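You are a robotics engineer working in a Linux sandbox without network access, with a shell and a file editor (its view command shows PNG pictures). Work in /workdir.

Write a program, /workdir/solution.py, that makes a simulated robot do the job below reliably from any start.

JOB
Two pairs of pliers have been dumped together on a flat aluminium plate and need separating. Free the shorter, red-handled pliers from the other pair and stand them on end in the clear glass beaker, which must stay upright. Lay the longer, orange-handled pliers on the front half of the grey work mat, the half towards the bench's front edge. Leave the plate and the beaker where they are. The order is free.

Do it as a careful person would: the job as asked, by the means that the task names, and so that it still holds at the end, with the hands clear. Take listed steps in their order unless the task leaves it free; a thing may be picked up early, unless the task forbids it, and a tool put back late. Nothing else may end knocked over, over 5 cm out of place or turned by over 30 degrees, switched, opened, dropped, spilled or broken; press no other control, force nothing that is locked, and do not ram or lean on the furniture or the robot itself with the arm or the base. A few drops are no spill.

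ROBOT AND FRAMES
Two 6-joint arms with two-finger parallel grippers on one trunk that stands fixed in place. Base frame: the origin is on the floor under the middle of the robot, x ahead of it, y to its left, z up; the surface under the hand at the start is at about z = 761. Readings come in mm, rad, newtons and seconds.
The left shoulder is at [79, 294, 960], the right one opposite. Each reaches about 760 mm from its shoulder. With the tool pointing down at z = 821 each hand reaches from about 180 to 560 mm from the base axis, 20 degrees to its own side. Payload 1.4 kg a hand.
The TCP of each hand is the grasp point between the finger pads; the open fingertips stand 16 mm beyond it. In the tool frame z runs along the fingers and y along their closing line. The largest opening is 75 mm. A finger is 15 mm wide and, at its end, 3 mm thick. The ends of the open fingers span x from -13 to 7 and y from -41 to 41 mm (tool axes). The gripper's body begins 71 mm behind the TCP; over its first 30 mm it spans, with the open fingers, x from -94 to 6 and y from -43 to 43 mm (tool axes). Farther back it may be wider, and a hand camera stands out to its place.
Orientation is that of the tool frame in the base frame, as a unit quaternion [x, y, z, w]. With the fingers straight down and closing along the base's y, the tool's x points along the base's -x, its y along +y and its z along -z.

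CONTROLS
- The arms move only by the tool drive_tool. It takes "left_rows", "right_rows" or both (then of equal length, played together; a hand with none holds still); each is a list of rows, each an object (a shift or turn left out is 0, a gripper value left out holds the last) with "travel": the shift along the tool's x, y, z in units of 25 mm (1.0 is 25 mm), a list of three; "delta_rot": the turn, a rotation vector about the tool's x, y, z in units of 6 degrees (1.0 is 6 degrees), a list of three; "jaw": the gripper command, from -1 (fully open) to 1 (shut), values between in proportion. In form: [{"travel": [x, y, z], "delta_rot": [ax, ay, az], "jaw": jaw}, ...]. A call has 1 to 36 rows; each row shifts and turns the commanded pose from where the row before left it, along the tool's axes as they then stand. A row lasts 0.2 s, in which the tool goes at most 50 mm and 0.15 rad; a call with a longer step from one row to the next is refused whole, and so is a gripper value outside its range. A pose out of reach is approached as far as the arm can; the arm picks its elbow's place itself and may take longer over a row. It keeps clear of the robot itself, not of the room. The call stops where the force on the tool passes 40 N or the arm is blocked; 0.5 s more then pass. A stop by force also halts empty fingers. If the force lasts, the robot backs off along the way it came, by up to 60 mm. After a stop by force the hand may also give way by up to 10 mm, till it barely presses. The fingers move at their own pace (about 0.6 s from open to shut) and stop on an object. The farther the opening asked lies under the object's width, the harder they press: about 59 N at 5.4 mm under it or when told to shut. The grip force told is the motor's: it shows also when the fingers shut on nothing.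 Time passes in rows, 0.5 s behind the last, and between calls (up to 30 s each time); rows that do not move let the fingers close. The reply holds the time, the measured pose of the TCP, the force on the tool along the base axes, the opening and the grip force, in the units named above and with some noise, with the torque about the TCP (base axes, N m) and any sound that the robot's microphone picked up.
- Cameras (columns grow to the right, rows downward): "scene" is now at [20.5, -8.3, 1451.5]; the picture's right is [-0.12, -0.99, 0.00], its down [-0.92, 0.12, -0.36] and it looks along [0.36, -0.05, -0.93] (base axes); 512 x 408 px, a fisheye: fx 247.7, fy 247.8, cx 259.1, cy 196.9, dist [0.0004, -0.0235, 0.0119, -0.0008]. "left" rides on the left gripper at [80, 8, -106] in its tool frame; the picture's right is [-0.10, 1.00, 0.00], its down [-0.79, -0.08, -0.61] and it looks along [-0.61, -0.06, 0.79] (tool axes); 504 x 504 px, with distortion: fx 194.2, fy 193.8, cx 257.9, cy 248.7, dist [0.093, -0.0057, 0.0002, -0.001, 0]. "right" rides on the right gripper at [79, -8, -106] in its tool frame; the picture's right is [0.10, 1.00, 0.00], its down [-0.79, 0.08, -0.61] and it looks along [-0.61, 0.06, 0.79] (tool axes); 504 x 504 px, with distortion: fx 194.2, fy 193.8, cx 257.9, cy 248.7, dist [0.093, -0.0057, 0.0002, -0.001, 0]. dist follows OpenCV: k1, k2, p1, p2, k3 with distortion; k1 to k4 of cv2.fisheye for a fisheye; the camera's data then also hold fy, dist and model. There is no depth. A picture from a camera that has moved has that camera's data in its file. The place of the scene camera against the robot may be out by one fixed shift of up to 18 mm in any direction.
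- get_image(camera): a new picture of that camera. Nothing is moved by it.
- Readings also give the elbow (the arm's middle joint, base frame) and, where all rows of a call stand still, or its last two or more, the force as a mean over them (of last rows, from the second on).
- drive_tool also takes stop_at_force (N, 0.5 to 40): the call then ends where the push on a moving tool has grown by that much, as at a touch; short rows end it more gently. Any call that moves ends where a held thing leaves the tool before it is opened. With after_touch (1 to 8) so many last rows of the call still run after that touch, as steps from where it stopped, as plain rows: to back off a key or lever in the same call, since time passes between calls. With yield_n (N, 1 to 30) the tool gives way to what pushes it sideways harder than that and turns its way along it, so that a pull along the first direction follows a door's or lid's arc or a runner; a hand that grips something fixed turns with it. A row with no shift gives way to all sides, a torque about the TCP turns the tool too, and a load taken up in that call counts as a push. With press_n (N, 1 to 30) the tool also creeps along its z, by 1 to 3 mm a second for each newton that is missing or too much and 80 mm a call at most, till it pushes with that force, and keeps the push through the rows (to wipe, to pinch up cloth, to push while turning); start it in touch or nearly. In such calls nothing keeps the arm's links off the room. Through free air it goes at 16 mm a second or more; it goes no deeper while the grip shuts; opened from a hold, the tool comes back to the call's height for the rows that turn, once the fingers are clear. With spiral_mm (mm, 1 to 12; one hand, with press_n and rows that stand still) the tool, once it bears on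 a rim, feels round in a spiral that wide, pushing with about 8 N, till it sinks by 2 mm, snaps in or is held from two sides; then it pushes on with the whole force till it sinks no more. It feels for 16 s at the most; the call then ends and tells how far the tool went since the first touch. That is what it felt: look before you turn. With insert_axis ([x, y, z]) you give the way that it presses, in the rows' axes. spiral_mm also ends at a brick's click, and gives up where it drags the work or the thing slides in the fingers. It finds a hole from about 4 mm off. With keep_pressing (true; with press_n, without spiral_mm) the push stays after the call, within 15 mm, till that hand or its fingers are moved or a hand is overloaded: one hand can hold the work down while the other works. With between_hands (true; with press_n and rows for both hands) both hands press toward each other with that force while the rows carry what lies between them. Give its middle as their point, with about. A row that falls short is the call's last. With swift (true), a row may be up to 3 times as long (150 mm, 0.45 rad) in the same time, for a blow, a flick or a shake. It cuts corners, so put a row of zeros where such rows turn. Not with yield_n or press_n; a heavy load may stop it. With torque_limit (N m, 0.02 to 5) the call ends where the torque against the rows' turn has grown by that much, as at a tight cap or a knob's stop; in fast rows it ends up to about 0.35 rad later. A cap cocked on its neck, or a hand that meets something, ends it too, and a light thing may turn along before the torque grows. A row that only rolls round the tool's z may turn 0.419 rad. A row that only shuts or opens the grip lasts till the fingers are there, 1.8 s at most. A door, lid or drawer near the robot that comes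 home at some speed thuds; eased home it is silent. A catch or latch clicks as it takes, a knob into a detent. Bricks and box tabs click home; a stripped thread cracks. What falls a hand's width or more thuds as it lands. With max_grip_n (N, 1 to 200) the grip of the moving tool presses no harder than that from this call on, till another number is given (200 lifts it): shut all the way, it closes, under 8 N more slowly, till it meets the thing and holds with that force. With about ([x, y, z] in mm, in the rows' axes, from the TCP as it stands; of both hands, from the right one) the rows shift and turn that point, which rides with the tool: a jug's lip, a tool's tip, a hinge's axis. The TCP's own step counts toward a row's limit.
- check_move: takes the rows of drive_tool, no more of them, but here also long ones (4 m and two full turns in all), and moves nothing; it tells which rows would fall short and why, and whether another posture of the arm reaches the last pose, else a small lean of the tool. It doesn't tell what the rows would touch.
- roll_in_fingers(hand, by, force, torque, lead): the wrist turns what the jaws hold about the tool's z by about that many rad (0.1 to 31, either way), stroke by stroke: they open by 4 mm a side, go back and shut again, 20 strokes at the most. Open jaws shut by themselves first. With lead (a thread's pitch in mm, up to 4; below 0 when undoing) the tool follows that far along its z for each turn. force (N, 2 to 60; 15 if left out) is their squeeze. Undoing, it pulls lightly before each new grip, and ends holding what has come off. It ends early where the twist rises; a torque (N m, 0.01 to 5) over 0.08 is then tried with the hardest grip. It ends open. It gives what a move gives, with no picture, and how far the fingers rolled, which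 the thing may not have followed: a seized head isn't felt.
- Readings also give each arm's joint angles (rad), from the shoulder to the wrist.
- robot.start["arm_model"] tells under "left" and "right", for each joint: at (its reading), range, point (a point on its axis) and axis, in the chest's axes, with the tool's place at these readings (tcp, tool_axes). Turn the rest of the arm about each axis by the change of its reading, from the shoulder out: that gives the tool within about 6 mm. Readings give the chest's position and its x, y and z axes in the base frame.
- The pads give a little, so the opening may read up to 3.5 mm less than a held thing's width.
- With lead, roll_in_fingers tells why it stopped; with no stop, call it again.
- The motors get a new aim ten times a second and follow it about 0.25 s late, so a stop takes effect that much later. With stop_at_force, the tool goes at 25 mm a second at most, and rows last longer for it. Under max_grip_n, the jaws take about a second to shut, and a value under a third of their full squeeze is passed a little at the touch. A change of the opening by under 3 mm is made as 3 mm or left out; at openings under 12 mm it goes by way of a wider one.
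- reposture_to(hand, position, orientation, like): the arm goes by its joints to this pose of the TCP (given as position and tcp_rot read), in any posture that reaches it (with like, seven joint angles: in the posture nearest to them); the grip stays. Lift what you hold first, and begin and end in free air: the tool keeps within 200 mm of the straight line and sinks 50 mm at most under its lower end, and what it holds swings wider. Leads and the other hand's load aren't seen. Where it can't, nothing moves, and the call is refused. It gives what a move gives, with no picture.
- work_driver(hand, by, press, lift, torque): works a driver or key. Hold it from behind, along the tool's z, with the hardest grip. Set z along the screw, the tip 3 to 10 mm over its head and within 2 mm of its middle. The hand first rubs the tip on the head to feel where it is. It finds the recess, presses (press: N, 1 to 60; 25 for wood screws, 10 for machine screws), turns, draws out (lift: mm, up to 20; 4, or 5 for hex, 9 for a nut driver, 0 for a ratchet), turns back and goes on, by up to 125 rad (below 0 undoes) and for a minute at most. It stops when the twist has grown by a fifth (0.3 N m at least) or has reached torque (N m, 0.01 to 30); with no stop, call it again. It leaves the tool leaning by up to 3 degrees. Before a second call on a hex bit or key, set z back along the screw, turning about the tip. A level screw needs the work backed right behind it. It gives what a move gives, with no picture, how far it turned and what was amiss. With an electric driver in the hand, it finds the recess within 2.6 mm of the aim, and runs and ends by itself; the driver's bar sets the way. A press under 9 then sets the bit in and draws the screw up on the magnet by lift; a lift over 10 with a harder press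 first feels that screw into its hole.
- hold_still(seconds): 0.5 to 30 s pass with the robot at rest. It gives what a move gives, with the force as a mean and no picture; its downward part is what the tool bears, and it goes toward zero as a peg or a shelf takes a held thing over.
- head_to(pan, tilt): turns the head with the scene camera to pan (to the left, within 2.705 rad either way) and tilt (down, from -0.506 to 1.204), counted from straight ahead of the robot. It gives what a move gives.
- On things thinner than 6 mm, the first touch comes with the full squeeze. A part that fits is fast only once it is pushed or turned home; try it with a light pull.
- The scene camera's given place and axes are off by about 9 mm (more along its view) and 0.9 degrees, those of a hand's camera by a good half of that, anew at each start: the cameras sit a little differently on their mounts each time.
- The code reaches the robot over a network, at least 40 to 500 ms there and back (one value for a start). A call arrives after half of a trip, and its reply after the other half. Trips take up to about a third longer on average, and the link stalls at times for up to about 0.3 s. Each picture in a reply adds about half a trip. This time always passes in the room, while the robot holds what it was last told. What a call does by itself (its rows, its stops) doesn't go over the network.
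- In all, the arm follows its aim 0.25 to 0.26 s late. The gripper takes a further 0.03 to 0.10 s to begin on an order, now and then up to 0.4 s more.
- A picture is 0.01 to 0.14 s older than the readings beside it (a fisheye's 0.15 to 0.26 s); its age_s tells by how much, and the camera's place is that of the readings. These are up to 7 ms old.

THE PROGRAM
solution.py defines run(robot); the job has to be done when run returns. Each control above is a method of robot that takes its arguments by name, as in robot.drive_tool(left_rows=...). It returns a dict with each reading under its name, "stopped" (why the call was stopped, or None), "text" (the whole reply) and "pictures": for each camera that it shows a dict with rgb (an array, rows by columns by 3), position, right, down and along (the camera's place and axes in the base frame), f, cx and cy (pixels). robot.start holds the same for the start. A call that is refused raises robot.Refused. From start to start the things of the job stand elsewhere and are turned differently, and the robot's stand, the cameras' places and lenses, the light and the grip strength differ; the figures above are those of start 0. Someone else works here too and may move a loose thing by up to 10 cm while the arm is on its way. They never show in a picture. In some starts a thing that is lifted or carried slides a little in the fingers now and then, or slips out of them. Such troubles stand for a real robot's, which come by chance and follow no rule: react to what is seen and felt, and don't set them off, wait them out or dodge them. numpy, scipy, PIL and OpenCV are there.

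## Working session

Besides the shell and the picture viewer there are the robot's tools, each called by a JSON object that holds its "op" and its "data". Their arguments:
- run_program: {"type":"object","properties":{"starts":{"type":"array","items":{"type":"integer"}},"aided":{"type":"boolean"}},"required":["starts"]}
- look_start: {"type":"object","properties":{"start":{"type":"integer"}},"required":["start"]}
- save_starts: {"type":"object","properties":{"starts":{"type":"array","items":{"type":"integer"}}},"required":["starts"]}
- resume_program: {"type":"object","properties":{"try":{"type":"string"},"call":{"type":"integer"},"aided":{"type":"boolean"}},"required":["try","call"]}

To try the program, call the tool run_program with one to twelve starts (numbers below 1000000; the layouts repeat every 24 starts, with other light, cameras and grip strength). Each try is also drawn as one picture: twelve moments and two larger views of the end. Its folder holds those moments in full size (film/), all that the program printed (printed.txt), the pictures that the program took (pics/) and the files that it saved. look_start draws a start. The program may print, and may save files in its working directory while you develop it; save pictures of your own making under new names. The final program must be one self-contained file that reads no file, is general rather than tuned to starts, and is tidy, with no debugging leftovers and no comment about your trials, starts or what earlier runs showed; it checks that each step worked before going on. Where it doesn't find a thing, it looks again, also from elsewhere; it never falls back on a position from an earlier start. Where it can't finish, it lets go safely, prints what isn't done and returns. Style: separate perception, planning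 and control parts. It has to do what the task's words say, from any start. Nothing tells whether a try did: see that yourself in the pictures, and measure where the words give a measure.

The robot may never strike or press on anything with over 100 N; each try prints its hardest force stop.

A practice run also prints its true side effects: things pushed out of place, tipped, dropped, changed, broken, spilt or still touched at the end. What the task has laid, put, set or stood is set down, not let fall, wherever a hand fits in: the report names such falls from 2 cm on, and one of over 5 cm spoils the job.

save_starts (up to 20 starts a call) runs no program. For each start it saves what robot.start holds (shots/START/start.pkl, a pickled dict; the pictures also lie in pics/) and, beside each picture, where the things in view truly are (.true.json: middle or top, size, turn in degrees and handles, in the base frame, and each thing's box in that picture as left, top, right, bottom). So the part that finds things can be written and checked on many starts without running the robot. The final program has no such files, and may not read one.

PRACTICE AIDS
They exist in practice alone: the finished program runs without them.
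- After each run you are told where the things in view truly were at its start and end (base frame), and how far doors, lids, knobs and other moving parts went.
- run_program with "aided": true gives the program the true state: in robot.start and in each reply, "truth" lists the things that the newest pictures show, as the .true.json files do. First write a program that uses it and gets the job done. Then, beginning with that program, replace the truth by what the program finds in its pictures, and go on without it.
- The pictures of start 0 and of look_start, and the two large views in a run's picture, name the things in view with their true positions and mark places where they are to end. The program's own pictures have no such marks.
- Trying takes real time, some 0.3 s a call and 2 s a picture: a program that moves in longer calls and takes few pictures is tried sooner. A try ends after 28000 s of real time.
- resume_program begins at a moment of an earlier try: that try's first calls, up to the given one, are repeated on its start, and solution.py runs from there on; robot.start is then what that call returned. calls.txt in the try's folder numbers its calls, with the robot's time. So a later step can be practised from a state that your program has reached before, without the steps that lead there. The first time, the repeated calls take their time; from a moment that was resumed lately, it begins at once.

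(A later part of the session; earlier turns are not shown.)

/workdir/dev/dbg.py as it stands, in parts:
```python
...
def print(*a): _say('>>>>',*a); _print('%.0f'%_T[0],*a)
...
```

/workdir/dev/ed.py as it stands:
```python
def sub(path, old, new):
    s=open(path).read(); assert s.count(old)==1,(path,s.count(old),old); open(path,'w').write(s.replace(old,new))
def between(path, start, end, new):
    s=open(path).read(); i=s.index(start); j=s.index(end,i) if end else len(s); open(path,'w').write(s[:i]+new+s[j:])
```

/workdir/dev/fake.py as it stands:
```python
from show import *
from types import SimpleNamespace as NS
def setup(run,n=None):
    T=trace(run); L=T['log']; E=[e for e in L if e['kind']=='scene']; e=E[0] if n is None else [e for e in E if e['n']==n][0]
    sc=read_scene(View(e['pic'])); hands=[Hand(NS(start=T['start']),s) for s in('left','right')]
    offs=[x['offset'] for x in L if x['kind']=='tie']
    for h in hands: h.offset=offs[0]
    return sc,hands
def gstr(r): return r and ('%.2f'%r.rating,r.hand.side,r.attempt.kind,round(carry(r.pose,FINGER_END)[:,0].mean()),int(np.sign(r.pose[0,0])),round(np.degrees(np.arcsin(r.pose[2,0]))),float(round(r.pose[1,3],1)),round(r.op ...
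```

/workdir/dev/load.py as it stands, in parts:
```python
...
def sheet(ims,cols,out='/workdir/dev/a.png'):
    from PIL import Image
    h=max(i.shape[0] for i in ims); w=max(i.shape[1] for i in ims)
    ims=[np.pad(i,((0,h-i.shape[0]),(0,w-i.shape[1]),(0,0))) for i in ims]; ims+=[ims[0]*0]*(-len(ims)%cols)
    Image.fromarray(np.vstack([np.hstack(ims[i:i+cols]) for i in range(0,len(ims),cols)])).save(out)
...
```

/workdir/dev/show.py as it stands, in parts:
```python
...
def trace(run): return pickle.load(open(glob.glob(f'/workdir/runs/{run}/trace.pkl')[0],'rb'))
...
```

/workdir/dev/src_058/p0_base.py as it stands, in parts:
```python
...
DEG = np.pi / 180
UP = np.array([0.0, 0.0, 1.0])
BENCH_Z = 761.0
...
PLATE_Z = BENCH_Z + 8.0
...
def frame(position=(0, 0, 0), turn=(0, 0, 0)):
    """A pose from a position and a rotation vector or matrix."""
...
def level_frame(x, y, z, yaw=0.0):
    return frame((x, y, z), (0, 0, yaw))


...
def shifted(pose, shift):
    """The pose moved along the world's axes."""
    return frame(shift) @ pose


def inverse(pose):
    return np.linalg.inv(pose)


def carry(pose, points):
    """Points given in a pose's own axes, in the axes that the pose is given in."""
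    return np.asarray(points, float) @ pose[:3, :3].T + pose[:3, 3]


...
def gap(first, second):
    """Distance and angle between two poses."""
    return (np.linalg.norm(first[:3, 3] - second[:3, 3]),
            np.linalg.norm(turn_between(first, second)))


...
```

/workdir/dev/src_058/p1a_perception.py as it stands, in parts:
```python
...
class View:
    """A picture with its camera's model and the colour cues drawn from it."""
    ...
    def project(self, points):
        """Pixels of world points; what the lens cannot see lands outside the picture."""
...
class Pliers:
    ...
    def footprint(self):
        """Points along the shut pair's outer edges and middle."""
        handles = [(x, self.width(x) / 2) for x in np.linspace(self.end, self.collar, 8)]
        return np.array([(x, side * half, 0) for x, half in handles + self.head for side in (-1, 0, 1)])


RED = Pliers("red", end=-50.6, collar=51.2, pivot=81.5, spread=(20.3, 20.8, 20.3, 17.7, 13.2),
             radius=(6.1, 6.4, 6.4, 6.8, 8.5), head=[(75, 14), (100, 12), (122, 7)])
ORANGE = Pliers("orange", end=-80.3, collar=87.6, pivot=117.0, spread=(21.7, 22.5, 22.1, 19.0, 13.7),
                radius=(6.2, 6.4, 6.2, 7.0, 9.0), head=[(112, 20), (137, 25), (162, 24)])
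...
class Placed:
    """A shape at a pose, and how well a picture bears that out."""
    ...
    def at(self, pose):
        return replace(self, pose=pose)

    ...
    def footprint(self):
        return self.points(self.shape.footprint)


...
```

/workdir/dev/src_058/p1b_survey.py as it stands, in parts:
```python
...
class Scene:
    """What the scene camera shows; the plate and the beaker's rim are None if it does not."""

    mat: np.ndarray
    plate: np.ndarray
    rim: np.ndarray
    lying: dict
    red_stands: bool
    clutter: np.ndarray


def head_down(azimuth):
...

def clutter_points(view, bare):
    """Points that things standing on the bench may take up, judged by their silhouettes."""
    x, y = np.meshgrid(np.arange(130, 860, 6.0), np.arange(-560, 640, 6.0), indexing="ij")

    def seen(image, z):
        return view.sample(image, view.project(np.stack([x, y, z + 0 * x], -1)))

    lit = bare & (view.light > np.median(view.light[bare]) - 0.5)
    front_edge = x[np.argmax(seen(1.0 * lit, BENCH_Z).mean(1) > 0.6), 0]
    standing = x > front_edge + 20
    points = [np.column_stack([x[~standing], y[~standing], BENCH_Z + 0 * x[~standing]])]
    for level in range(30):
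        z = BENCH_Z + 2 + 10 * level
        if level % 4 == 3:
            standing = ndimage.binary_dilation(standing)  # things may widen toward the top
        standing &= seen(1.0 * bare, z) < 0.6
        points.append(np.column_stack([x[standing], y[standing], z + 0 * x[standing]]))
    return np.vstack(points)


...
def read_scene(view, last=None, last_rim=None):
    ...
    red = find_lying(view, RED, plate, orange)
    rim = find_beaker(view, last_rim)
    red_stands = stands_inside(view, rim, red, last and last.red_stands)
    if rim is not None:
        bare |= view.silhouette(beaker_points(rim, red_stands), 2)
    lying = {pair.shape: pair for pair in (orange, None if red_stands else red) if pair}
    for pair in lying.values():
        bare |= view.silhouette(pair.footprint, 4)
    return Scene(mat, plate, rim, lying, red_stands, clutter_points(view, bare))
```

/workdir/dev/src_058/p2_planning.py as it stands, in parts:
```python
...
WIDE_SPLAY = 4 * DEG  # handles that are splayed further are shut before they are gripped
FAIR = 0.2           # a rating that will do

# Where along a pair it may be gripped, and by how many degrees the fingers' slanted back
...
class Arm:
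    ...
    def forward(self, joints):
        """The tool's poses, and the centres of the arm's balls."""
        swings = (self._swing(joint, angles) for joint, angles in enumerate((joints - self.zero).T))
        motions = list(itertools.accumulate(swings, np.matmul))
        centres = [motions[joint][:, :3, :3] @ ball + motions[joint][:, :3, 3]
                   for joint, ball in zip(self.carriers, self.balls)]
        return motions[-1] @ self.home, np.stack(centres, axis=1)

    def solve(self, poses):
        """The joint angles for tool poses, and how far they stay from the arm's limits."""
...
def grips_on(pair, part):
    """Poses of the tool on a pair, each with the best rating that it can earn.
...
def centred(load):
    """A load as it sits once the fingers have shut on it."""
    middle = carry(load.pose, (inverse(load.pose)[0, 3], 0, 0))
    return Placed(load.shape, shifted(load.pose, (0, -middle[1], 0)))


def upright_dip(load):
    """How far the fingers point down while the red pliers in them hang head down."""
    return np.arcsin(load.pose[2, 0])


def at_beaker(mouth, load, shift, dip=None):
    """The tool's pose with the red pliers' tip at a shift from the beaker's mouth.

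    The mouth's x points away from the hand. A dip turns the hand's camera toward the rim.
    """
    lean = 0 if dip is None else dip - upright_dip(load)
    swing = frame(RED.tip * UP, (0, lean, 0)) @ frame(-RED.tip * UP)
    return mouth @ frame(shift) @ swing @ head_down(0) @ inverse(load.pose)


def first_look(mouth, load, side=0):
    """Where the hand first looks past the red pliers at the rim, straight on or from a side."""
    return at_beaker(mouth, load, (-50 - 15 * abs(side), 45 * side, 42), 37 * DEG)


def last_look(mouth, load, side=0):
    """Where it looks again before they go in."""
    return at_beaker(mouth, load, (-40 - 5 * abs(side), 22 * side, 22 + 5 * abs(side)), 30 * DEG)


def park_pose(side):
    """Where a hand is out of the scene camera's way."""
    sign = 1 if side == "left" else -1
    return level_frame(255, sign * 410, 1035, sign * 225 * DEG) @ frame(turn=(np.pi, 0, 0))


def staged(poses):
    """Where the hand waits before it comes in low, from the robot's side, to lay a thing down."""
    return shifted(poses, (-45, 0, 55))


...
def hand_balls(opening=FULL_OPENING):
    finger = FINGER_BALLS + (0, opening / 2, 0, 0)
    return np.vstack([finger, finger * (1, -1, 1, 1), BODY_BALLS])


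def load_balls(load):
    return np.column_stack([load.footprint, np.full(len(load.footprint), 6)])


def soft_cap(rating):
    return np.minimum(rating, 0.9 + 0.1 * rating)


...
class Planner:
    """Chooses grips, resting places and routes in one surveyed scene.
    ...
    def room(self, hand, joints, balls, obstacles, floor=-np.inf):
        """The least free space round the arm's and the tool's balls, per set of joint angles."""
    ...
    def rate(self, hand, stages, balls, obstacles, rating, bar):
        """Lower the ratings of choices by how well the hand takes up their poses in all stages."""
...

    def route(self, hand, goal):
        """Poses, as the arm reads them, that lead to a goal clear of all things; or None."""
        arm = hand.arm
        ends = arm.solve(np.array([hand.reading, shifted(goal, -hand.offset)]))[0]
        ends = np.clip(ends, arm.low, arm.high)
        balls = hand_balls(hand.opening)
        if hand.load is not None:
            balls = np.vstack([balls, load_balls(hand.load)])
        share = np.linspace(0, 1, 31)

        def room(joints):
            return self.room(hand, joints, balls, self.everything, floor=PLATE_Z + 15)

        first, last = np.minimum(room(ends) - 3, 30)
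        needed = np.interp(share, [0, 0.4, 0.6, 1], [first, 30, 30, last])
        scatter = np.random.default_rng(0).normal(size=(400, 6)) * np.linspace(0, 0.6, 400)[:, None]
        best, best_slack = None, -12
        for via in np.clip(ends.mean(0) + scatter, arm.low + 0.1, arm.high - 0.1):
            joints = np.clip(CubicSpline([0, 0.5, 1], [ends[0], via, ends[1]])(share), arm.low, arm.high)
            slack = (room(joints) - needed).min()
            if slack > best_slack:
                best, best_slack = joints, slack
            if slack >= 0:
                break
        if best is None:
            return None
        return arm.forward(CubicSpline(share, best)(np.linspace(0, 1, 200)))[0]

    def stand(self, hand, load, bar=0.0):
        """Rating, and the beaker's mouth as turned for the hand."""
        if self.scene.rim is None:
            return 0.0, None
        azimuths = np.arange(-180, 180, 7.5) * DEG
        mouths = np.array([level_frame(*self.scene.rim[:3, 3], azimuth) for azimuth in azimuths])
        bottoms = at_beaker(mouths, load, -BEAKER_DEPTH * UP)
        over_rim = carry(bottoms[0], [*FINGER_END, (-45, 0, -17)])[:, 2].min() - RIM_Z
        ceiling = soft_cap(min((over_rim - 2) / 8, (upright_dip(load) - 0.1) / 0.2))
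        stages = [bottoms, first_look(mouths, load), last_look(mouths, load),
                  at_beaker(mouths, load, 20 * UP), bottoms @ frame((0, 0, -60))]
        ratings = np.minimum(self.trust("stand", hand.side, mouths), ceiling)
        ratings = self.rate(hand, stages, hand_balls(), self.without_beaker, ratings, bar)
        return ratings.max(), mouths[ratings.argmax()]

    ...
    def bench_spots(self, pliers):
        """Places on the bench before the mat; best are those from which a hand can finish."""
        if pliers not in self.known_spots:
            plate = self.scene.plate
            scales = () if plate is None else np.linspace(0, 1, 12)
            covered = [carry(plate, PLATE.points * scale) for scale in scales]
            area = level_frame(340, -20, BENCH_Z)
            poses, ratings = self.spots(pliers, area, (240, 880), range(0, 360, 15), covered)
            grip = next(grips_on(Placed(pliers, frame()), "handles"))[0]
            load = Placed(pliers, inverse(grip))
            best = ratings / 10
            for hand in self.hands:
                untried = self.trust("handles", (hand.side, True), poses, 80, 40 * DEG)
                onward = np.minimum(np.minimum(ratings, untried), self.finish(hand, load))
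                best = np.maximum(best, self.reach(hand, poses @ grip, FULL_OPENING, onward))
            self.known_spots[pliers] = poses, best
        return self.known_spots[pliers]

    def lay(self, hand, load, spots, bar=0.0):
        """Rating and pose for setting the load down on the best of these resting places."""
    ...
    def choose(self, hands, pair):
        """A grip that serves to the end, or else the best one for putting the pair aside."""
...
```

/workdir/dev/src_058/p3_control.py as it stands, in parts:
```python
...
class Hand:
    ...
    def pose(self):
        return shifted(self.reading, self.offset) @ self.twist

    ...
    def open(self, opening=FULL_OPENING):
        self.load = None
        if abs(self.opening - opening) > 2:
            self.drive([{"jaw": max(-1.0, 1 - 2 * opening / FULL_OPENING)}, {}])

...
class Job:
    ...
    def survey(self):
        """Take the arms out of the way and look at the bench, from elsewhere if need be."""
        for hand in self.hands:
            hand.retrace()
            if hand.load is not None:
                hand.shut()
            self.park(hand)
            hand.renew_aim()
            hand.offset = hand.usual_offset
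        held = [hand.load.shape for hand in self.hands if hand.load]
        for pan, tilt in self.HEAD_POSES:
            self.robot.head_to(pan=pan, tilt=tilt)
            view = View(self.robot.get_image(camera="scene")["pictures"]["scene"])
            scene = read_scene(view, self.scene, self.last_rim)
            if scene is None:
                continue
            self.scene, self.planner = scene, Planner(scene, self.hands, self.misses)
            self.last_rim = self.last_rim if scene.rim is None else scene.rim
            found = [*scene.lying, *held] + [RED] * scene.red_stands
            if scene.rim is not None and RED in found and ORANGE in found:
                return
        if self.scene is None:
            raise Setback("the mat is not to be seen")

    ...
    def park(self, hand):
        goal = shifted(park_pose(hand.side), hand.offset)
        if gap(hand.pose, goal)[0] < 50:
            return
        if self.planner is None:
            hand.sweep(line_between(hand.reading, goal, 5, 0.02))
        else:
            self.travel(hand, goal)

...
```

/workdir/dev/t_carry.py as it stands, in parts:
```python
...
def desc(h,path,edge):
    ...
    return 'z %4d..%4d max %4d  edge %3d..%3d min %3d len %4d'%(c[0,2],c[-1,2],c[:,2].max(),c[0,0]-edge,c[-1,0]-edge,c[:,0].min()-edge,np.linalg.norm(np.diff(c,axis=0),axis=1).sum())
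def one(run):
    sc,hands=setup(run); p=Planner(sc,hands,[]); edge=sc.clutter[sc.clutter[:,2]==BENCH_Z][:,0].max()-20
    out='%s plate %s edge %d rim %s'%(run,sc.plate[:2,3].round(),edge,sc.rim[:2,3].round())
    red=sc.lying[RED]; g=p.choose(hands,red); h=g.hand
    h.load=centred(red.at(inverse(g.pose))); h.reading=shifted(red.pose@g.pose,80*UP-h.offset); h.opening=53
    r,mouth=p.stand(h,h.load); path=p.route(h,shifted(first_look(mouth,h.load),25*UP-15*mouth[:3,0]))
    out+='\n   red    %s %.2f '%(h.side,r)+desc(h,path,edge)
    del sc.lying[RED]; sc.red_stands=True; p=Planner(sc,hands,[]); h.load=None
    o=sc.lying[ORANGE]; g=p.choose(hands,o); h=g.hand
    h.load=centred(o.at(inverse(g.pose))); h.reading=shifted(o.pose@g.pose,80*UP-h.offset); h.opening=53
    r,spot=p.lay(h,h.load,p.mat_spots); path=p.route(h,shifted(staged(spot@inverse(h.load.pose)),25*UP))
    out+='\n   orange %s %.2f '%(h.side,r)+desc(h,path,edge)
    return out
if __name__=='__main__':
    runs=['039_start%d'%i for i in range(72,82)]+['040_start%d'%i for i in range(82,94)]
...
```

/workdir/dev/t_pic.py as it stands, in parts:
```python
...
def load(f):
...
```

View /workdir/dev/a.png

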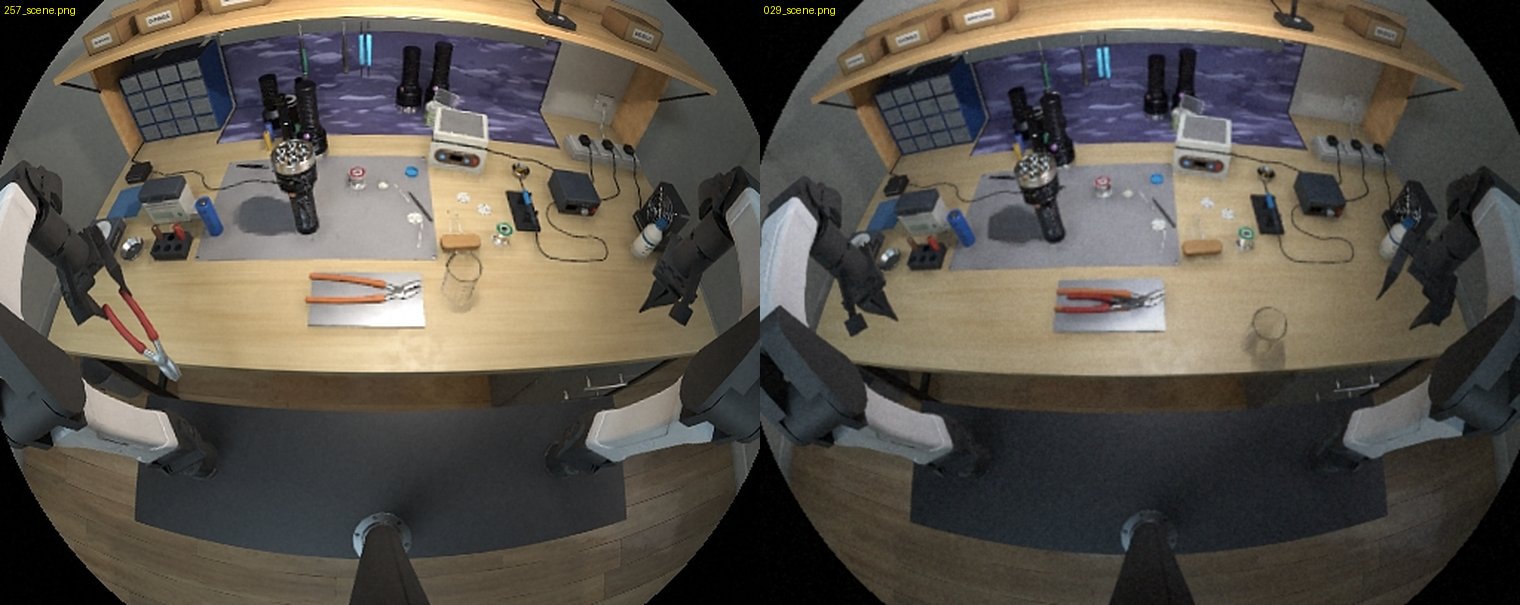

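```bash
cd /workdir; cat dev/ed.py; cat > dev/e60.py <<'E'
exec(open('dev/ed.py').read())
S='src/p1b_survey.py'; P='src/p2_planning.py'; C='src/p3_control.py'
sub(S,'''    red_stands: bool
    clutter: np.ndarray
''','''    red_stands: bool
    front_edge: float
    clutter: np.ndarray
''')
sub(S,'''def clutter_points(view, bare):
    """Points that things standing on the bench may take up, judged by their silhouettes."""
''','''def map_bench(view, bare):
    """The x of the bench's front edge, and points that things may take up by their silhouettes."""
''')
sub(S,'''    return np.vstack(points)
''','''    return front_edge, np.vstack(points)
''')
sub(S,'red_stands, clutter_points(view, bare))','red_stands, *map_bench(view, bare))')

sub(P,'''FAIR = 0.2           # a rating that will do
''','''INBOARD = 120.0      # how far behind the bench's front edge a load is best kept
FAIR = 0.2           # a rating that will do
''')
sub(P,'''def at_beaker(mouth, load, shift, dip=None):''','''def overhang(load):
    """How far the red pliers' tip stands out to the side of the hand's camera."""
    return carry(load.pose, (RED.tip, 0, 0))[0]


def stand_off(load):
    """How much farther back a long overhang puts the hand, to keep the rim in its picture."""
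    return np.clip(1.5 * (overhang(load) - 105), 0, 45)


def at_beaker(mouth, load, shift, dip=None):''')
sub(P,'''    return at_beaker(mouth, load, (-50 - 15 * abs(side), 45 * side, 42), 37 * DEG)
''','''    back = 50 + 15 * abs(side) + stand_off(load) / 3
    return at_beaker(mouth, load, (-back, 45 * side, 42), 37 * DEG)
''')
sub(P,'''    return at_beaker(mouth, load, (-40 - 5 * abs(side), 22 * side, 22 + 5 * abs(side)), 30 * DEG)
''','''    back = 40 + 5 * abs(side) + stand_off(load)
    return at_beaker(mouth, load, (-back, 22 * side, 22 + 5 * abs(side)), 30 * DEG)
''')
sub(P,'''def park_pose(side):
    """Where a hand is out of the scene camera's way."""
    sign = 1 if side == "left" else -1
    return level_frame(255, sign * 410, 1035, sign * 225 * DEG) @ frame(turn=(np.pi, 0, 0))
''','''def park_pose(side, x=255, y=410, z=1035, yaw=225 * DEG):
    """A pose with the fingers down, out on the hand's own side, clear of the scene camera's view."""
    sign = 1 if side == "left" else -1
    return level_frame(x, sign * y, z, sign * yaw) @ frame(turn=(np.pi, 0, 0))
''')
sub(P,'''def load_balls(load):
    return np.column_stack([load.footprint, np.full(len(load.footprint), 6)])
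''','''def loaded_balls(hand):
    """The balls of a hand as it is now, with those of its load."""
    points = np.empty((0, 3)) if hand.load is None else hand.load.footprint
    return np.vstack([hand_balls(hand.opening), np.column_stack([points, np.full(len(points), 6)])])
''')
sub(P,'''    def route(self, hand, goal):''','''    def parking(self, hand):
        """Where a hand waits during a survey; a load stays low over the bench if there is room."""
        if hand.load is not None:
            low = park_pose(hand.side, self.scene.front_edge + INBOARD + 20, 500, 920, 270 * DEG)
            if self.rate(hand, [low[None]], loaded_balls(hand), self.everything, [1], 0)[0] > 0.5:
                return low
        return shifted(park_pose(hand.side), hand.offset)

    def halfway(self, hand, ends):
        """Joint angles between two sets; a load is kept low and inboard."""
        mean = ends.mean(0)
        if hand.load is None:
            return mean
        tools = hand.arm.forward(np.vstack([ends, mean]))[0]
        x, _, z = (tools[:, :3] @ np.r_[hand.load.footprint.mean(0), 1] + hand.offset).T
        shift = (max(self.scene.front_edge + INBOARD - x[2], 0), 0, min(z[:2].max() - z[2], 0))
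        joints, margin = hand.arm.solve(shifted(tools[2:], shift))
        return joints[0] if margin[0] > 0 else mean

    def route(self, hand, goal):''')
sub(P,'''        balls = hand_balls(hand.opening)
        if hand.load is not None:
            balls = np.vstack([balls, load_balls(hand.load)])
        share = np.linspace(0, 1, 31)
''','''        balls, share = loaded_balls(hand), np.linspace(0, 1, 31)
''')
sub(P,'np.clip(ends.mean(0) + scatter, arm.low','np.clip(self.halfway(hand, ends) + scatter, arm.low')
sub(P,'''        ceiling = soft_cap(min((over_rim - 2) / 8, (upright_dip(load) - 0.1) / 0.2))
''','''        rim_shows = np.interp(overhang(load), [0, 40, 95, 135], [0, 4, 4, 0])
        ceiling = soft_cap(min((over_rim - 2) / 8, (upright_dip(load) - 0.1) / 0.2, rim_shows))
''')
sub(P,'''            grip = next(grips_on(Placed(pliers, frame()), "handles"))[0]
''','''            ratings = np.minimum(ratings, 0.3 + 0.7 * (poses[:, 0, 3] - self.scene.front_edge) / INBOARD)
            grip = next(grips_on(Placed(pliers, frame()), "handles"))[0]
''')
sub(C,'''            if scene is None:
                continue
''','''            if scene is None:
                continue
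            if held:  # the hand that waits over the bench would count as clutter
                scene.front_edge, scene.clutter = self.scene.front_edge, self.scene.clutter
''')
sub(C,'''        goal = shifted(park_pose(hand.side), hand.offset)
        if gap(hand.pose, goal)[0] < 50:
''','''        goal = park_pose(hand.side) if self.planner is None else self.planner.parking(hand)
        if gap(hand.pose, goal)[0] < 50:
''')
E
python3 dev/e60.py; awk 'length>105' src/*.py; cat src/build.sh; cat dev/load.py; grep -n "load_balls\|clutter_points" src/*.py dev/dbg.py
```

```text
def sub(path, old, new):
    s=open(path).read(); assert s.count(old)==1,(path,s.count(old),old); open(path,'w').write(s.replace(old,new))
def between(path, start, end, new):
    s=open(path).read(); i=s.index(start); j=s.index(end,i) if end else len(s); open(path,'w').write(s[:i]+new+s[j:])
#!/bin/bash
# build.sh [dev]: joins the parts into solution.py; "dev" appends the development trace
cd /workdir
cat src/p*.py > solution.py
[ "$1" = dev ] && cat dev/dbg.py >> solution.py
python -m py_compile solution.py && wc -l solution.py
import pickle,glob,numpy as np
np.set_printoptions(precision=1,suppress=True,linewidth=200)
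exec(''.join(open(f).read() for f in sorted(glob.glob('/workdir/src/p*.py'))))
def truth(r):
    t=r['truth']; return {x['name']:x for x in (t['things'] if isinstance(t,dict) else t)}
def toolpose(r,h): return frame(r[h+'_position'],Rotation.from_quat(r[h+'_tcp_rot']).as_matrix())
def logs(pat): 
    for f in sorted(glob.glob(f'/workdir/runs/{pat}/log.pkl')): yield f.split('/')[-2],pickle.load(open(f,'rb'))
def draw(v,items,zoom=1,box=None):
    im=v.rgb if box is None else v.rgb[box[1]:box[3],box[0]:box[2]]; o=np.array(box[:2] if box else (0,0))
    im=cv2.resize(im,None,fx=zoom,fy=zoom,interpolation=cv2.INTER_CUBIC)
    for sh,pose in items:
        for p in (v.project(carry(pose,sh.outline(carry(inverse(pose),v.eye))[0]))-o+.5)*zoom-.5: cv2.circle(im,tuple(int(a) for a in np.round(p)),0 if zoom<2 else 1,(0,255,0),-1)
    return im
def sheet(ims,cols,out='/workdir/dev/a.png'):
    from PIL import Image
    h=max(i.shape[0] for i in ims); w=max(i.shape[1] for i in ims)
    ims=[np.pad(i,((0,h-i.shape[0]),(0,w-i.shape[1]),(0,0))) for i in ims]; ims+=[ims[0]*0]*(-len(ims)%cols)
    Image.fromarray(np.vstack([np.hstack(ims[i:i+cols]) for i in range(0,len(ims),cols)])).save(out)
def ypr(T): return Rotation.from_matrix(T[:3,:3]).as_euler('ZYX',degrees=True)
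from common import things
def beaker_xy(s):
    T={t['name']:t for t in things(s%24)}
    return np.array(T['beaker']['top'][:2]) if 'beaker' in T else np.array(T['lab beaker']['centre'][:2]) if 'lab beaker' in T else np.array([np.nan]*2)
def plate_c(s): return np.array([t for t in things(s%24) if t['name'].startswith('alum')][0]['centre'])
def num(n): return int(n.split('start')[1])
def parked(lg):
    r=lg['log'][0][1]; return r['pictures']['scene'] if 'pictures' in r else r['pic']
```

```bash
cd /workdir; python3 - <<'E'
exec(open('dev/ed.py').read())
sub('src/p2_planning.py','''        rim_shows = np.interp(overhang(load), [0, 40, 95, 135], [0, 4, 4, 0])
        ceiling = soft_cap(min((over_rim - 2) / 8, (upright_dip(load) - 0.1) / 0.2, rim_shows))
''','''        rim_shows = min(overhang(load), 135 - overhang(load))  # neither behind the fingers nor cut off
        ceiling = soft_cap(min((over_rim - 2) / 8, (upright_dip(load) - 0.1) / 0.2, rim_shows / 10))
''')
s=open('dev/t_carry.py').read()
s=s.replace("    del sc.lying[RED]","""    out+=park(p,h,path,edge)
    del sc.lying[RED]""").replace("    return out\n","    return out+park(p,h,path,edge)\n").replace("def one(run):","""def park(p,h,path,edge):
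    h.reading=path[-1]; goal=p.parking(h); q=p.route(h,goal)
    if q is None: return ' | NO WAY'
    h.reading=q[-1]; b=p.route(h,shifted(path[-1],h.offset))
    return ' | park z%d '%goal[2,3]+desc(h,q,edge)[13:]+(' NO WAY BACK' if b is None else '')
def one(run):""")
open('dev/t_carry.py','w').write(s)
E
awk 'length>105' src/*.py; cd dev; time OMP_NUM_THREADS=1 python3 t_carry.py | sed 's/  */ /g'
```

```text
039_start72 plate [314. 78.] edge 176 rim [ 353. -191.]
 red left 1.02 z 867.. 999 max 999 edge 143..167 min 131 len 238 | park z920 max 999 edge 167..141 min 72 len 648
 orange left 0.60 z 856.. 853 max 865 edge 141..254 min 141 len 149 | park z920 max 1101 edge 254..141 min 127 len 645
039_start73 plate [417. 23.] edge 188 rim [ 320. -180.]
 red left 1.02 z 866.. 999 max 999 edge 235..160 min 149 len 223 | park z1038 max 1012 edge 160.. 42 min 42 len 576
 orange left 0.58 z 856.. 855 max 856 edge 232..323 min 232 len 119 | park z1038 max 1030 edge 323.. 60 min 60 len 450
039_start74 plate [312. 161.] edge 176 rim [ 379. -194.]
 red left 1.02 z 867.. 999 max 999 edge 142..193 min 113 len 330 | park z1038 max 1018 edge 193.. 46 min 46 len 592
 orange left 0.81 z 856.. 855 max 895 edge 139..234 min 139 len 161 | park z1038 max 1029 edge 234.. 71 min 71 len 342
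039_start75 plate [311. 116.] edge 170 rim [ 302. -160.]
 red left 1.03 z 867.. 998 max 998 edge 144..150 min 75 len 289 | park z1036 max 1006 edge 150.. 54 min 54 len 520
 orange left 0.85 z 856.. 855 max 878 edge 143..249 min 143 len 135 | park z1036 max 1026 edge 249.. 78 min 54 len 385
039_start76 plate [353. 39.] edge 194 rim [ 396. -249.]
 red left 1.01 z 867.. 998 max 998 edge 165..166 min 144 len 266 | park z1034 max 1012 edge 166.. 23 min 23 len 654
 orange left 0.66 z 856.. 855 max 937 edge 163..259 min 163 len 362 | park z1034 max 1025 edge 259.. 59 min 59 len 307
039_start77 plate [372. 72.] edge 212 rim [ 341. -143.]
 red left 1.02 z 867.. 999 max 999 edge 165..156 min 95 len 240 | park z1028 max 1003 edge 156.. 23 min 23 len 531
 orange left 0.83 z 857.. 855 max 861 edge 162..258 min 128 len 213 | park z1028 max 1107 edge 258.. 34 min 34 len 532
039_start78 plate [351. 87.] edge 194 rim [ 275. -119.]
 red left 1.02 z 867.. 999 max 999 edge 162..118 min 76 len 242 | park z1035 max 1008 edge 118.. 23 min 23 len 517
 orange left 0.83 z 856.. 855 max 860 edge 159..255 min 126 len 210 | park z1035 max 1111 edge 255.. 34 min 34 len 536
039_start79 plate [318. 28.] edge 182 rim [ 271. -196.]
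 red left 1.07 z 867.. 998 max 998 edge 141..116 min 46 len 266 | park z1035 max 1001 edge 116.. 46 min 46 len 555
 orange right 0.63 z 856.. 855 max 856 edge 139..263 min 139 len 134 | park z920 max 1223 edge 263..141 min 139 len 1035
039_start80 plate [374. 34.] edge 212 rim [ 386. -201.]
 red left 1.03 z 867.. 998 max 998 edge 167..173 min 108 len 254 | park z1035 max 1005 edge 173.. 29 min 29 len 592
 orange left 0.58 z 856.. 855 max 941 edge 165..258 min 165 len 378 | park z1035 max 1026 edge 258.. 47 min 47 len 298
039_start81 plate [392. 130.] edge 230 rim [ 327. -120.]
 red left 1.02 z 867.. 999 max 999 edge 167..134 min 70 len 281 | park z920 max 1030 edge 134..141 min 134 len 593
 orange left 0.83 z 857.. 855 max 857 edge 164..260 min 164 len 250 | park z920 max 958 edge 260..141 min 54 len 388
040_start82 plate [369. 62.] edge 206 rim [ 396. -276.]
 red left 1.02 z 866.. 999 max 999 edge 168..170 min 151 len 297 | park z1043 max 1018 edge 170.. 23 min 23 len 669
 orange left 0.83 z 856.. 855 max 860 edge 165..262 min 132 len 211 | park z1043 max 1029 edge 262.. 34 min 34 len 384
040_start83 plate [408. 126.] edge 248 rim [ 436. -100.]
 red left 1.02 z 867.. 999 max 999 edge 166..178 min 112 len 245 | park z1036 max 1009 edge 178..-27 min -27 len 512
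 orange left 0.83 z 857.. 855 max 857 edge 163..258 min 163 len 260 | park z1036 max 1026 edge 258.. -2 min -2 len 321
040_start84 plate [436. 90.] edge 266 rim [ 339. -228.]
 red left 1.02 z 867..1000 max 1000 edge 175.. 83 min 83 len 289 | park z1038 max 1015 edge 83..-17 min -17 len 654
 orange left 0.83 z 857.. 855 max 866 edge 172..269 min 155 len 171 | park z1038 max 1029 edge 269.. 8 min 8 len 433
040_start85 plate [346. 72.] edge 182 rim [ 336. -262.]
 red left 1.02 z 866.. 999 max 999 edge 170..144 min 144 len 289 | park z920 max 1097 edge 144..141 min 141 len 836
 orange left 0.66 z 856.. 855 max 940 edge 167..263 min 167 len 247 | park z920 max 957 edge 263..141 min 103 len 587
040_start86 plate [319. 103.] edge 176 rim [ 351. -144.]
 red left 1.02 z 867.. 999 max 999 edge 146..165 min 119 len 227 | park z920 max 999 edge 165..142 min 55 len 612
 orange left 0.69 z 857.. 855 max 920 edge 144..240 min 143 len 236 | park z920 max 1083 edge 240..142 min 106 len 555
040_start87 plate [397. 29.] edge 236 rim [ 381. -290.]
 red left 1.03 z 867.. 998 max 998 edge 166..109 min 109 len 296 | park z1039 max 1009 edge 109.. 21 min 21 len 709
 orange left 0.60 z 856.. 855 max 856 edge 163..276 min 163 len 122 | park z1039 max 1030 edge 277.. 53 min 53 len 482
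040_start88 plate [432. 30.] edge 260 rim [ 458. -165.]
 red left 1.02 z 866.. 999 max 999 edge 178..187 min 144 len 194 | park z1042 max 1015 edge 187..-15 min -15 len 595
 orange left 0.58 z 857.. 855 max 857 edge 175..267 min 175 len 203 | park z1042 max 1023 edge 267..-19 min -19 len 393
040_start89 plate [355. 118.] edge 194 rim [ 334. -279.]
 red left 1.02 z 867.. 999 max 999 edge 165..139 min 117 len 353 | park z1041 max 1018 edge 139.. 26 min 26 len 689
 orange left 0.83 z 856.. 855 max 935 edge 163..259 min 163 len 230 | park z1041 max 1030 edge 259.. 51 min 51 len 369
040_start90 plate [369. 73.] edge 206 rim [ 336. -193.]
 red left 0.44 z 867.. 999 max 1039 edge 166..160 min 159 len 415 | park z1038 max 1026 edge 160.. 13 min 13 len 616
 orange left 0.85 z 857.. 855 max 922 edge 164..265 min 164 len 208 | park z1038 max 1122 edge 265.. 49 min 49 len 552
040_start91 plate [303. 108.] edge 164 rim [ 278. -156.]
 red left 1.02 z 867.. 999 max 999 edge 144..142 min 87 len 262 | park z920 max 1079 edge 142..141 min 141 len 690
 orange left 0.83 z 856.. 855 max 875 edge 142..238 min 142 len 135 | park z920 max 1088 edge 238..141 min 107 len 591
040_start92 plate [378. 18.] edge 218 rim [ 296. -200.]
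 red left 1.02 z 866.. 999 max 999 edge 166..106 min 102 len 218 | park z1036 max 1010 edge 106.. 23 min 23 len 587
 orange left 0.61 z 855.. 855 max 855 edge 164..270 min 164 len 144 | park z1036 max 1028 edge 270.. 56 min 56 len 473
040_start93 plate [372. 74.] edge 200 rim [ 414. -191.]
 red left 1.02 z 867.. 999 max 999 edge 178..204 min 156 len 240 | park z1036 max 1012 edge 204.. 35 min 35 len 583
 orange left 0.83 z 857.. 855 max 860 edge 176..271 min 142 len 211 | park z1036 max 1113 edge 271.. 46 min 46 len 538
real	1m16.314s
user	2m27.684s
sys	0m1.202s
```

```bash
cd /workdir; cat > dev/t_carry2.py <<'E'
from fake import *
np.set_printoptions(precision=2,suppress=True,linewidth=200)
for run in ['039_start75','039_start79','039_start80']:
    sc,hands=setup(run); p=Planner(sc,hands,[]); edge=sc.front_edge
    def show(h,goal):
        ends=h.arm.solve(np.array([h.reading,shifted(goal,-h.offset)]))[0]
        via=p.halfway(h,ends); print(' ends',ends,'\n mean',ends.mean(0),'via',via)
        for v in (ends.mean(0),via):
            J=CubicSpline([0,.5,1],[ends[0],v,ends[1]])(np.linspace(0,1,9)); T=h.arm.forward(J)[0]
            c=T[:,:3]@np.r_[h.load.footprint.mean(0),1]+h.offset
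            print('  x',(c[:,0]-edge).round(),'z',c[:,2].round(),'room',p.room(h,J,loaded_balls(h),p.everything,PLATE_Z+15).round())
    red=sc.lying[RED]; g=p.choose(hands,red); h=g.hand; print(run,h.arm.low,h.arm.high)
    h.load=centred(red.at(inverse(g.pose))); h.reading=shifted(red.pose@g.pose,80*UP-h.offset); h.opening=53
    r,mouth=p.stand(h,h.load); show(h,shifted(first_look(mouth,h.load),25*UP-15*mouth[:3,0]))
    c=sc.clutter; m=(c[:,1]>450)&(c[:,0]<edge+250)&(c[:,2]>BENCH_Z+1); print(' false columns',m.sum(),c[m].min(0) if m.any() else '',c[m].max(0) if m.any() else '')
    del sc.lying[RED]; sc.red_stands=True; p=Planner(sc,hands,[]); h.load=None
    o=sc.lying[ORANGE]; g=p.choose(hands,o); h=g.hand
    h.load=centred(o.at(inverse(g.pose))); h.reading=shifted(o.pose@g.pose,80*UP-h.offset); h.opening=53
    r,spot=p.lay(h,h.load,p.mat_spots); show(h,shifted(staged(spot@inverse(h.load.pose)),25*UP))
E
cd dev; python3 t_carry2.py
```

```text
039_start75 [-2.58 -1.54  0.03 -1.54  0.03 -2.06] [3.02 2.06 3.05 1.54 3.11 2.06]
 ends [[ 0.04  0.18  2.26  0.69  1.03  1.56]
 [ 0.73  0.36  1.33  0.91  0.78 -0.88]] 
 mean [0.38 0.27 1.79 0.8  0.9  0.34] via [0.38 0.27 1.79 0.8  0.9  0.34]
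  x [144. 145. 143. 143. 144. 147. 150. 152. 148.] z [ 867.  888.  906.  922.  936.  951.  968.  990. 1016.] room [40. 14. 13. 34. 40. 40. 40. 40. 40.]
  x [144. 145. 143. 143. 144. 147. 150. 152. 148.] z [ 867.  888.  906.  922.  936.  951.  968.  990. 1016.] room [40. 14. 13. 34. 40. 40. 40. 40. 40.]
 false columns 1366 [370. 538. 763.] [ 418.  634. 1053.]
 ends [[ 0.35  0.16  2.19  0.72  1.35  1.91]
 [ 0.55  0.54  1.68  0.84  1.89 -0.92]] 
 mean [0.45 0.35 1.94 0.78 1.62 0.49] via [0.45 0.35 1.94 0.78 1.62 0.49]
  x [141. 144. 148. 156. 167. 183. 202. 225. 248.] z [856. 853. 849. 846. 844. 844. 846. 850. 856.] room [40. 40. 38. 24. 17. 15. 22. 37. 29.]
  x [141. 144. 148. 156. 167. 183. 202. 225. 248.] z [856. 853. 849. 846. 844. 844. 846. 850. 856.] room [40. 40. 38. 24. 17. 15. 22. 37. 29.]
039_start79 [-2.58 -1.54  0.03 -1.54  0.03 -2.06] [3.02 2.06 3.05 1.54 3.11 2.06]
 ends [[ 0.38  0.18  2.26  0.49  1.08  1.99]
 [ 0.86  0.51  1.08  1.01  0.78 -0.88]] 
 mean [0.62 0.35 1.67 0.75 0.93 0.56] via [0.59 0.4  1.59 0.79 0.92 0.53]
  x [140. 129. 117. 108. 103. 104. 108. 113. 113.] z [ 867.  893.  914.  931.  945.  959.  974.  992. 1016.] room [37. 23. 33. 40. 40. 40. 40. 40. 40.]
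  x [140. 136. 130. 123. 120. 120. 120. 120. 113.] z [ 867.  894.  915.  932.  945.  958.  973.  991. 1016.] room [37. 15. 23. 40. 40. 40. 40. 40. 40.]
 false columns 2374 [376. 466. 763.] [ 430.  634. 1053.]
 ends [[ 0.94  0.78  1.21  1.18  1.58 -0.64]
 [ 0.72  0.8   1.21  0.89  1.67  1.96]] 
 mean [0.83 0.79 1.21 1.04 1.62 0.66] via [0.83 0.79 1.21 1.04 1.62 0.66]
  x [138. 144. 151. 161. 174. 191. 212. 237. 263.] z [856. 854. 852. 851. 849. 849. 850. 852. 856.] room [40. 40. 40. 40. 40. 40. 40. 26. 15.]
  x [138. 144. 151. 161. 174. 191. 212. 237. 263.] z [856. 854. 852. 851. 849. 849. 850. 852. 856.] room [40. 40. 40. 40. 40. 40. 40. 26. 15.]
039_start80 [-2.58 -1.54  0.03 -1.54  0.03 -2.06] [3.02 2.06 3.05 1.54 3.11 2.06]
 ends [[ 0.36  0.36  2.03  0.56  1.06  1.95]
 [ 0.8   0.55  1.09  0.74  0.98 -0.53]] 
 mean [0.58 0.45 1.56 0.65 1.02 0.71] via [0.58 0.45 1.56 0.65 1.02 0.71]
  x [166. 162. 158. 154. 153. 156. 161. 167. 172.] z [ 867.  888.  907.  923.  937.  952.  969.  990. 1016.] room [33. 25. 37. 40. 40. 40. 40. 40. 40.]
  x [166. 162. 158. 154. 153. 156. 161. 167. 172.] z [ 867.  888.  907.  923.  937.  952.  969.  990. 1016.] room [33. 25. 37. 40. 40. 40. 40. 40. 40.]
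 false columns 1082 [406. 496. 763.] [ 460.  634. 1053.]
 ends [[ 0.8   0.76  1.23  1.14  1.55 -0.76]
 [ 0.13  0.37  1.9   0.62  1.6  -1.48]] 
 mean [ 0.47  0.56  1.56  0.88  1.57 -1.12] via [ 0.47  0.56  1.56  0.88  1.57 -1.12]
  x [164. 188. 210. 227. 241. 251. 257. 259. 256.] z [856. 856. 856. 855. 855. 855. 855. 855. 856.] room [ 40.  40.  40.  40.  27.  -5. -22.   8.  33.]
  x [164. 188. 210. 227. 241. 251. 257. 259. 256.] z [856. 856. 856. 855. 855. 855. 855. 855. 856.] room [ 40.  40.  40.  40.  27.  -5. -22.   8.  33.]
```

```bash
cd /workdir; python3 - <<'E'
exec(open('dev/ed.py').read())
P='src/p2_planning.py'
between(P,'    def halfway(self, hand, ends):','    def route(self, hand, goal):','''    def exposure(self, hand, paths):
        """How far each path of joint angles takes the load up, and toward the bench's front edge."""
        tools = hand.arm.forward(np.vstack(paths))[0]
        middles = tools[:, :3] @ np.r_[hand.load.footprint.mean(0), 1] + hand.offset
        x, _, z = middles.T.reshape(3, len(paths), -1)
        return z.max(1) + 4 * np.maximum(self.scene.front_edge + INBOARD - x, 0).mean(1)

''')
sub(P,'''        best, best_slack = None, -12
        for via in np.clip(self.halfway(hand, ends) + scatter, arm.low + 0.1, arm.high - 0.1):
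            joints = np.clip(CubicSpline([0, 0.5, 1], [ends[0], via, ends[1]])(share), arm.low, arm.high)
''','''        vias = np.clip(ends.mean(0) + scatter, arm.low + 0.1, arm.high - 0.1)
        paths = np.clip([CubicSpline([0, 0.5, 1], [ends[0], via, ends[1]])(share) for via in vias],
                        arm.low, arm.high)
        if hand.load is not None:
            paths = paths[np.argsort(100 * np.linalg.norm(scatter, axis=1) + self.exposure(hand, paths))]
        best, best_slack = None, -12
        for joints in paths:
''')
sub(P,'self.scene.front_edge + INBOARD + 20, 500, 920, 270 * DEG)','self.scene.front_edge + INBOARD, 460, 920, 270 * DEG)')
E
awk 'length>105' src/*.py; cd dev; time OMP_NUM_THREADS=1 python3 t_carry.py | sed 's/  */ /g' | grep -v plate | sort -k1,1 -s
```

```text
 orange left 0.60 z 856.. 853 max 856 edge 141..254 min 141 len 165 | park z920 max 997 edge 254..121 min 60 len 548
 orange left 0.58 z 856.. 855 max 856 edge 232..323 min 232 len 119 | park z1038 max 1030 edge 323.. 60 min 60 len 450
 orange left 0.81 z 856.. 855 max 875 edge 139..234 min 139 len 136 | park z920 max 993 edge 234..121 min 46 len 432
 orange left 0.85 z 856.. 855 max 867 edge 143..249 min 141 len 133 | park z920 max 981 edge 249..122 min 48 len 521
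 orange left 0.66 z 856.. 855 max 889 edge 163..259 min 163 len 298 | park z920 max 911 edge 259..121 min 91 len 279
 orange left 0.83 z 857.. 855 max 861 edge 162..258 min 128 len 213 | park z1028 max 1107 edge 258.. 34 min 34 len 532
 orange left 0.83 z 856.. 855 max 860 edge 159..255 min 126 len 210 | park z920 max 911 edge 255..121 min 93 len 372
 orange right 0.63 z 856.. 855 max 856 edge 139..263 min 139 len 134 | park z920 max 1217 edge 263..121 min 117 len 994
 orange left 0.58 z 856.. 855 max 888 edge 165..258 min 165 len 311 | park z920 max 913 edge 258..121 min 121 len 236
 orange left 0.83 z 857.. 855 max 857 edge 164..260 min 164 len 254 | park z920 max 910 edge 260..121 min 121 len 201
 orange left 0.83 z 856.. 855 max 860 edge 165..262 min 132 len 211 | park z1043 max 1029 edge 262.. 34 min 34 len 384
 orange left 0.83 z 857.. 855 max 857 edge 163..258 min 163 len 260 | park z1036 max 1026 edge 258.. -2 min -2 len 335
 orange left 0.83 z 857.. 855 max 857 edge 172..269 min 137 len 214 | park z920 max 923 edge 269..121 min 110 len 397
 orange left 0.66 z 856.. 855 max 919 edge 167..263 min 167 len 209 | park z920 max 940 edge 263..121 min 121 len 463
 orange left 0.69 z 857.. 855 max 899 edge 144..240 min 124 len 258 | park z920 max 1039 edge 240..122 min 121 len 460
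 orange left 0.60 z 856.. 855 max 856 edge 163..276 min 163 len 122 | park z920 max 1012 edge 277..121 min 88 len 617
 orange left 0.58 z 857.. 855 max 857 edge 175..267 min 175 len 211 | park z920 max 901 edge 267..122 min 122 len 281
 orange left 0.83 z 856.. 855 max 913 edge 163..259 min 162 len 214 | park z1041 max 1030 edge 259.. 51 min 51 len 369
 orange left 0.85 z 857.. 855 max 922 edge 164..265 min 164 len 208 | park z1038 max 1027 edge 265.. 49 min 49 len 389
 orange left 0.83 z 856.. 855 max 875 edge 142..238 min 142 len 137 | park z920 max 923 edge 238..122 min 122 len 428
 orange left 0.61 z 855.. 855 max 855 edge 164..270 min 164 len 144 | park z920 max 1008 edge 270..121 min 87 len 621
 orange left 0.83 z 857.. 855 max 860 edge 176..271 min 142 len 211 | park z1036 max 1024 edge 271.. 46 min 46 len 539
 red left 1.02 z 867.. 999 max 999 edge 143..167 min 131 len 238 | park z920 max 999 edge 167..121 min 121 len 566
 red left 1.02 z 866.. 999 max 999 edge 235..160 min 149 len 223 | park z1038 max 1012 edge 160.. 42 min 42 len 576
 red left 1.02 z 867.. 999 max 999 edge 142..193 min 113 len 330 | park z920 max 999 edge 193..121 min 121 len 570
 red left 1.03 z 867.. 998 max 1017 edge 144..150 min 121 len 309 | park z920 max 1013 edge 150..122 min 122 len 575
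 red left 1.01 z 867.. 998 max 998 edge 165..166 min 144 len 266 | park z920 max 998 edge 166..121 min 121 len 629
 red left 1.02 z 867.. 999 max 999 edge 165..156 min 100 len 231 | park z1028 max 1003 edge 156.. 23 min 23 len 532
 red left 1.02 z 867.. 999 max 999 edge 162..118 min 117 len 217 | park z920 max 1006 edge 118..121 min 118 len 511
 red left 1.07 z 867.. 998 max 1032 edge 141..116 min 116 len 271 | park z920 max 1017 edge 116..121 min 116 len 611
 red left 1.03 z 867.. 998 max 998 edge 167..173 min 110 len 244 | park z920 max 1021 edge 173..121 min 121 len 625
 red left 1.02 z 867.. 999 max 999 edge 167..134 min 96 len 362 | park z920 max 1008 edge 134..121 min 121 len 513
 red left 1.02 z 866.. 999 max 999 edge 168..170 min 151 len 297 | park z1043 max 1016 edge 170.. 23 min 23 len 650
 red left 1.02 z 867.. 999 max 999 edge 166..178 min 119 len 232 | park z1036 max 1009 edge 178..-27 min -27 len 517
 red left 1.02 z 867..1000 max 1000 edge 175.. 83 min 83 len 287 | park z920 max 1000 edge 83..121 min 83 len 632
 red left 1.02 z 866.. 999 max 999 edge 170..144 min 144 len 289 | park z920 max 999 edge 144..121 min 121 len 633
 red left 1.02 z 867.. 999 max 999 edge 146..165 min 119 len 227 | park z920 max 1021 edge 165..122 min 122 len 553
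 red left 1.03 z 867.. 998 max 998 edge 166..109 min 109 len 296 | park z920 max 998 edge 109..121 min 109 len 680
 red left 1.02 z 866.. 999 max 999 edge 178..187 min 144 len 194 | park z920 max 999 edge 187..122 min 122 len 544
 red left 1.02 z 867.. 999 max 999 edge 165..139 min 117 len 353 | park z1041 max 1014 edge 139.. 26 min 26 len 666
 red left 0.44 z 867.. 999 max 1023 edge 166..160 min 129 len 327 | park z1038 max 1023 edge 160.. 13 min 13 len 605
 red left 1.02 z 867.. 999 max 999 edge 144..142 min 105 len 255 | park z920 max 1016 edge 142..122 min 122 len 563
 red left 1.02 z 866.. 999 max 999 edge 166..106 min 106 len 214 | park z920 max 999 edge 106..121 min 106 len 577
 red left 1.02 z 867.. 999 max 999 edge 178..204 min 156 len 240 | park z1036 max 1009 edge 204.. 35 min 35 len 567
real	1m40.707s
user	3m15.443s
sys	0m1.212s
```

```bash
cd /workdir; cat > dev/t_carry3.py <<'E'
from fake import *
np.set_printoptions(precision=0,suppress=True,linewidth=200)
ims=[]
for run in ['039_start77','040_start82','040_start83','040_start89','040_start90','040_start93']:
    sc,hands=setup(run); p=Planner(sc,hands,[]); edge=sc.front_edge; h=hands[0]
    g=next(grips_on(Placed(RED,frame()),'handles'))[0]; h.load=Placed(RED,inverse(g)); h.opening=53
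    c=sc.clutter; m=(c[:,1]>350)&(c[:,0]<edge+230)&(c[:,2]>BENCH_Z+1); print(run,edge,' columns',m.sum(),c[m].min(0) if m.any() else '',c[m].max(0) if m.any() else '')
    print('   ',[[round(p.rate(h,[park_pose('left',edge+dx,y,920,270*DEG)[None]],loaded_balls(h),p.everything,[1],0)[0],1) for y in (380,420,460,500)] for dx in (120,100)])
    e=[e for e in trace(run)['log'] if e['kind']=='scene'][0]; v=View(e['pic']); v.pose=e['pose']; im=cv2.resize(v.rgb,None,fx=3,fy=3)
    for q in v.project(c[np.abs(c[:,2]-BENCH_Z-12)<3]): cv2.circle(im,(int(q[0]*3),int(q[1]*3)),1,(0,255,0),-1)
    ims.append(im[300:850,0:600])
sheet(ims,3)
E
cd dev; python3 t_carry3.py
```

```text
039_start77 214.0  columns 717 [394. 538. 763.] [ 442.  634. 1053.]
    [[np.float64(1.0), np.float64(1.0), np.float64(0.2), np.float64(0.3)], [np.float64(1.0), np.float64(1.0), np.float64(0.8), np.float64(0.8)]]
040_start82 208.0  columns 773 [400. 532. 763.] [ 436.  622. 1053.]
    [[np.float64(1.0), np.float64(0.9), np.float64(0.0), np.float64(0.5)], [np.float64(1.0), np.float64(1.0), np.float64(0.7), np.float64(1.0)]]
040_start83 250.0  columns 1279 [388. 562. 763.] [ 478.  634. 1053.]
    [[np.float64(1.0), np.float64(1.0), np.float64(0.0), np.float64(-0.7)], [np.float64(1.0), np.float64(1.0), np.float64(0.0), np.float64(-0.4)]]
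040_start89 196.0  columns 959 [370. 556. 763.] [ 424.  634. 1053.]
    [[np.float64(1.0), np.float64(1.0), np.float64(0.1), np.float64(0.1)], [np.float64(1.0), np.float64(1.0), np.float64(0.6), np.float64(0.8)]]
040_start90 208.0  columns 996 [382. 538. 763.] [ 436.  634. 1053.]
    [[np.float64(1.0), np.float64(0.8), np.float64(-0.1), np.float64(0.3)], [np.float64(1.0), np.float64(1.0), np.float64(0.5), np.float64(1.0)]]
040_start93 202.0  columns 474 [400. 538. 763.] [ 430.  610. 1053.]
    [[np.float64(1.0), np.float64(1.0), np.float64(0.2), np.float64(0.6)], [np.float64(1.0), np.float64(1.0), np.float64(0.9), np.float64(1.0)]]
```

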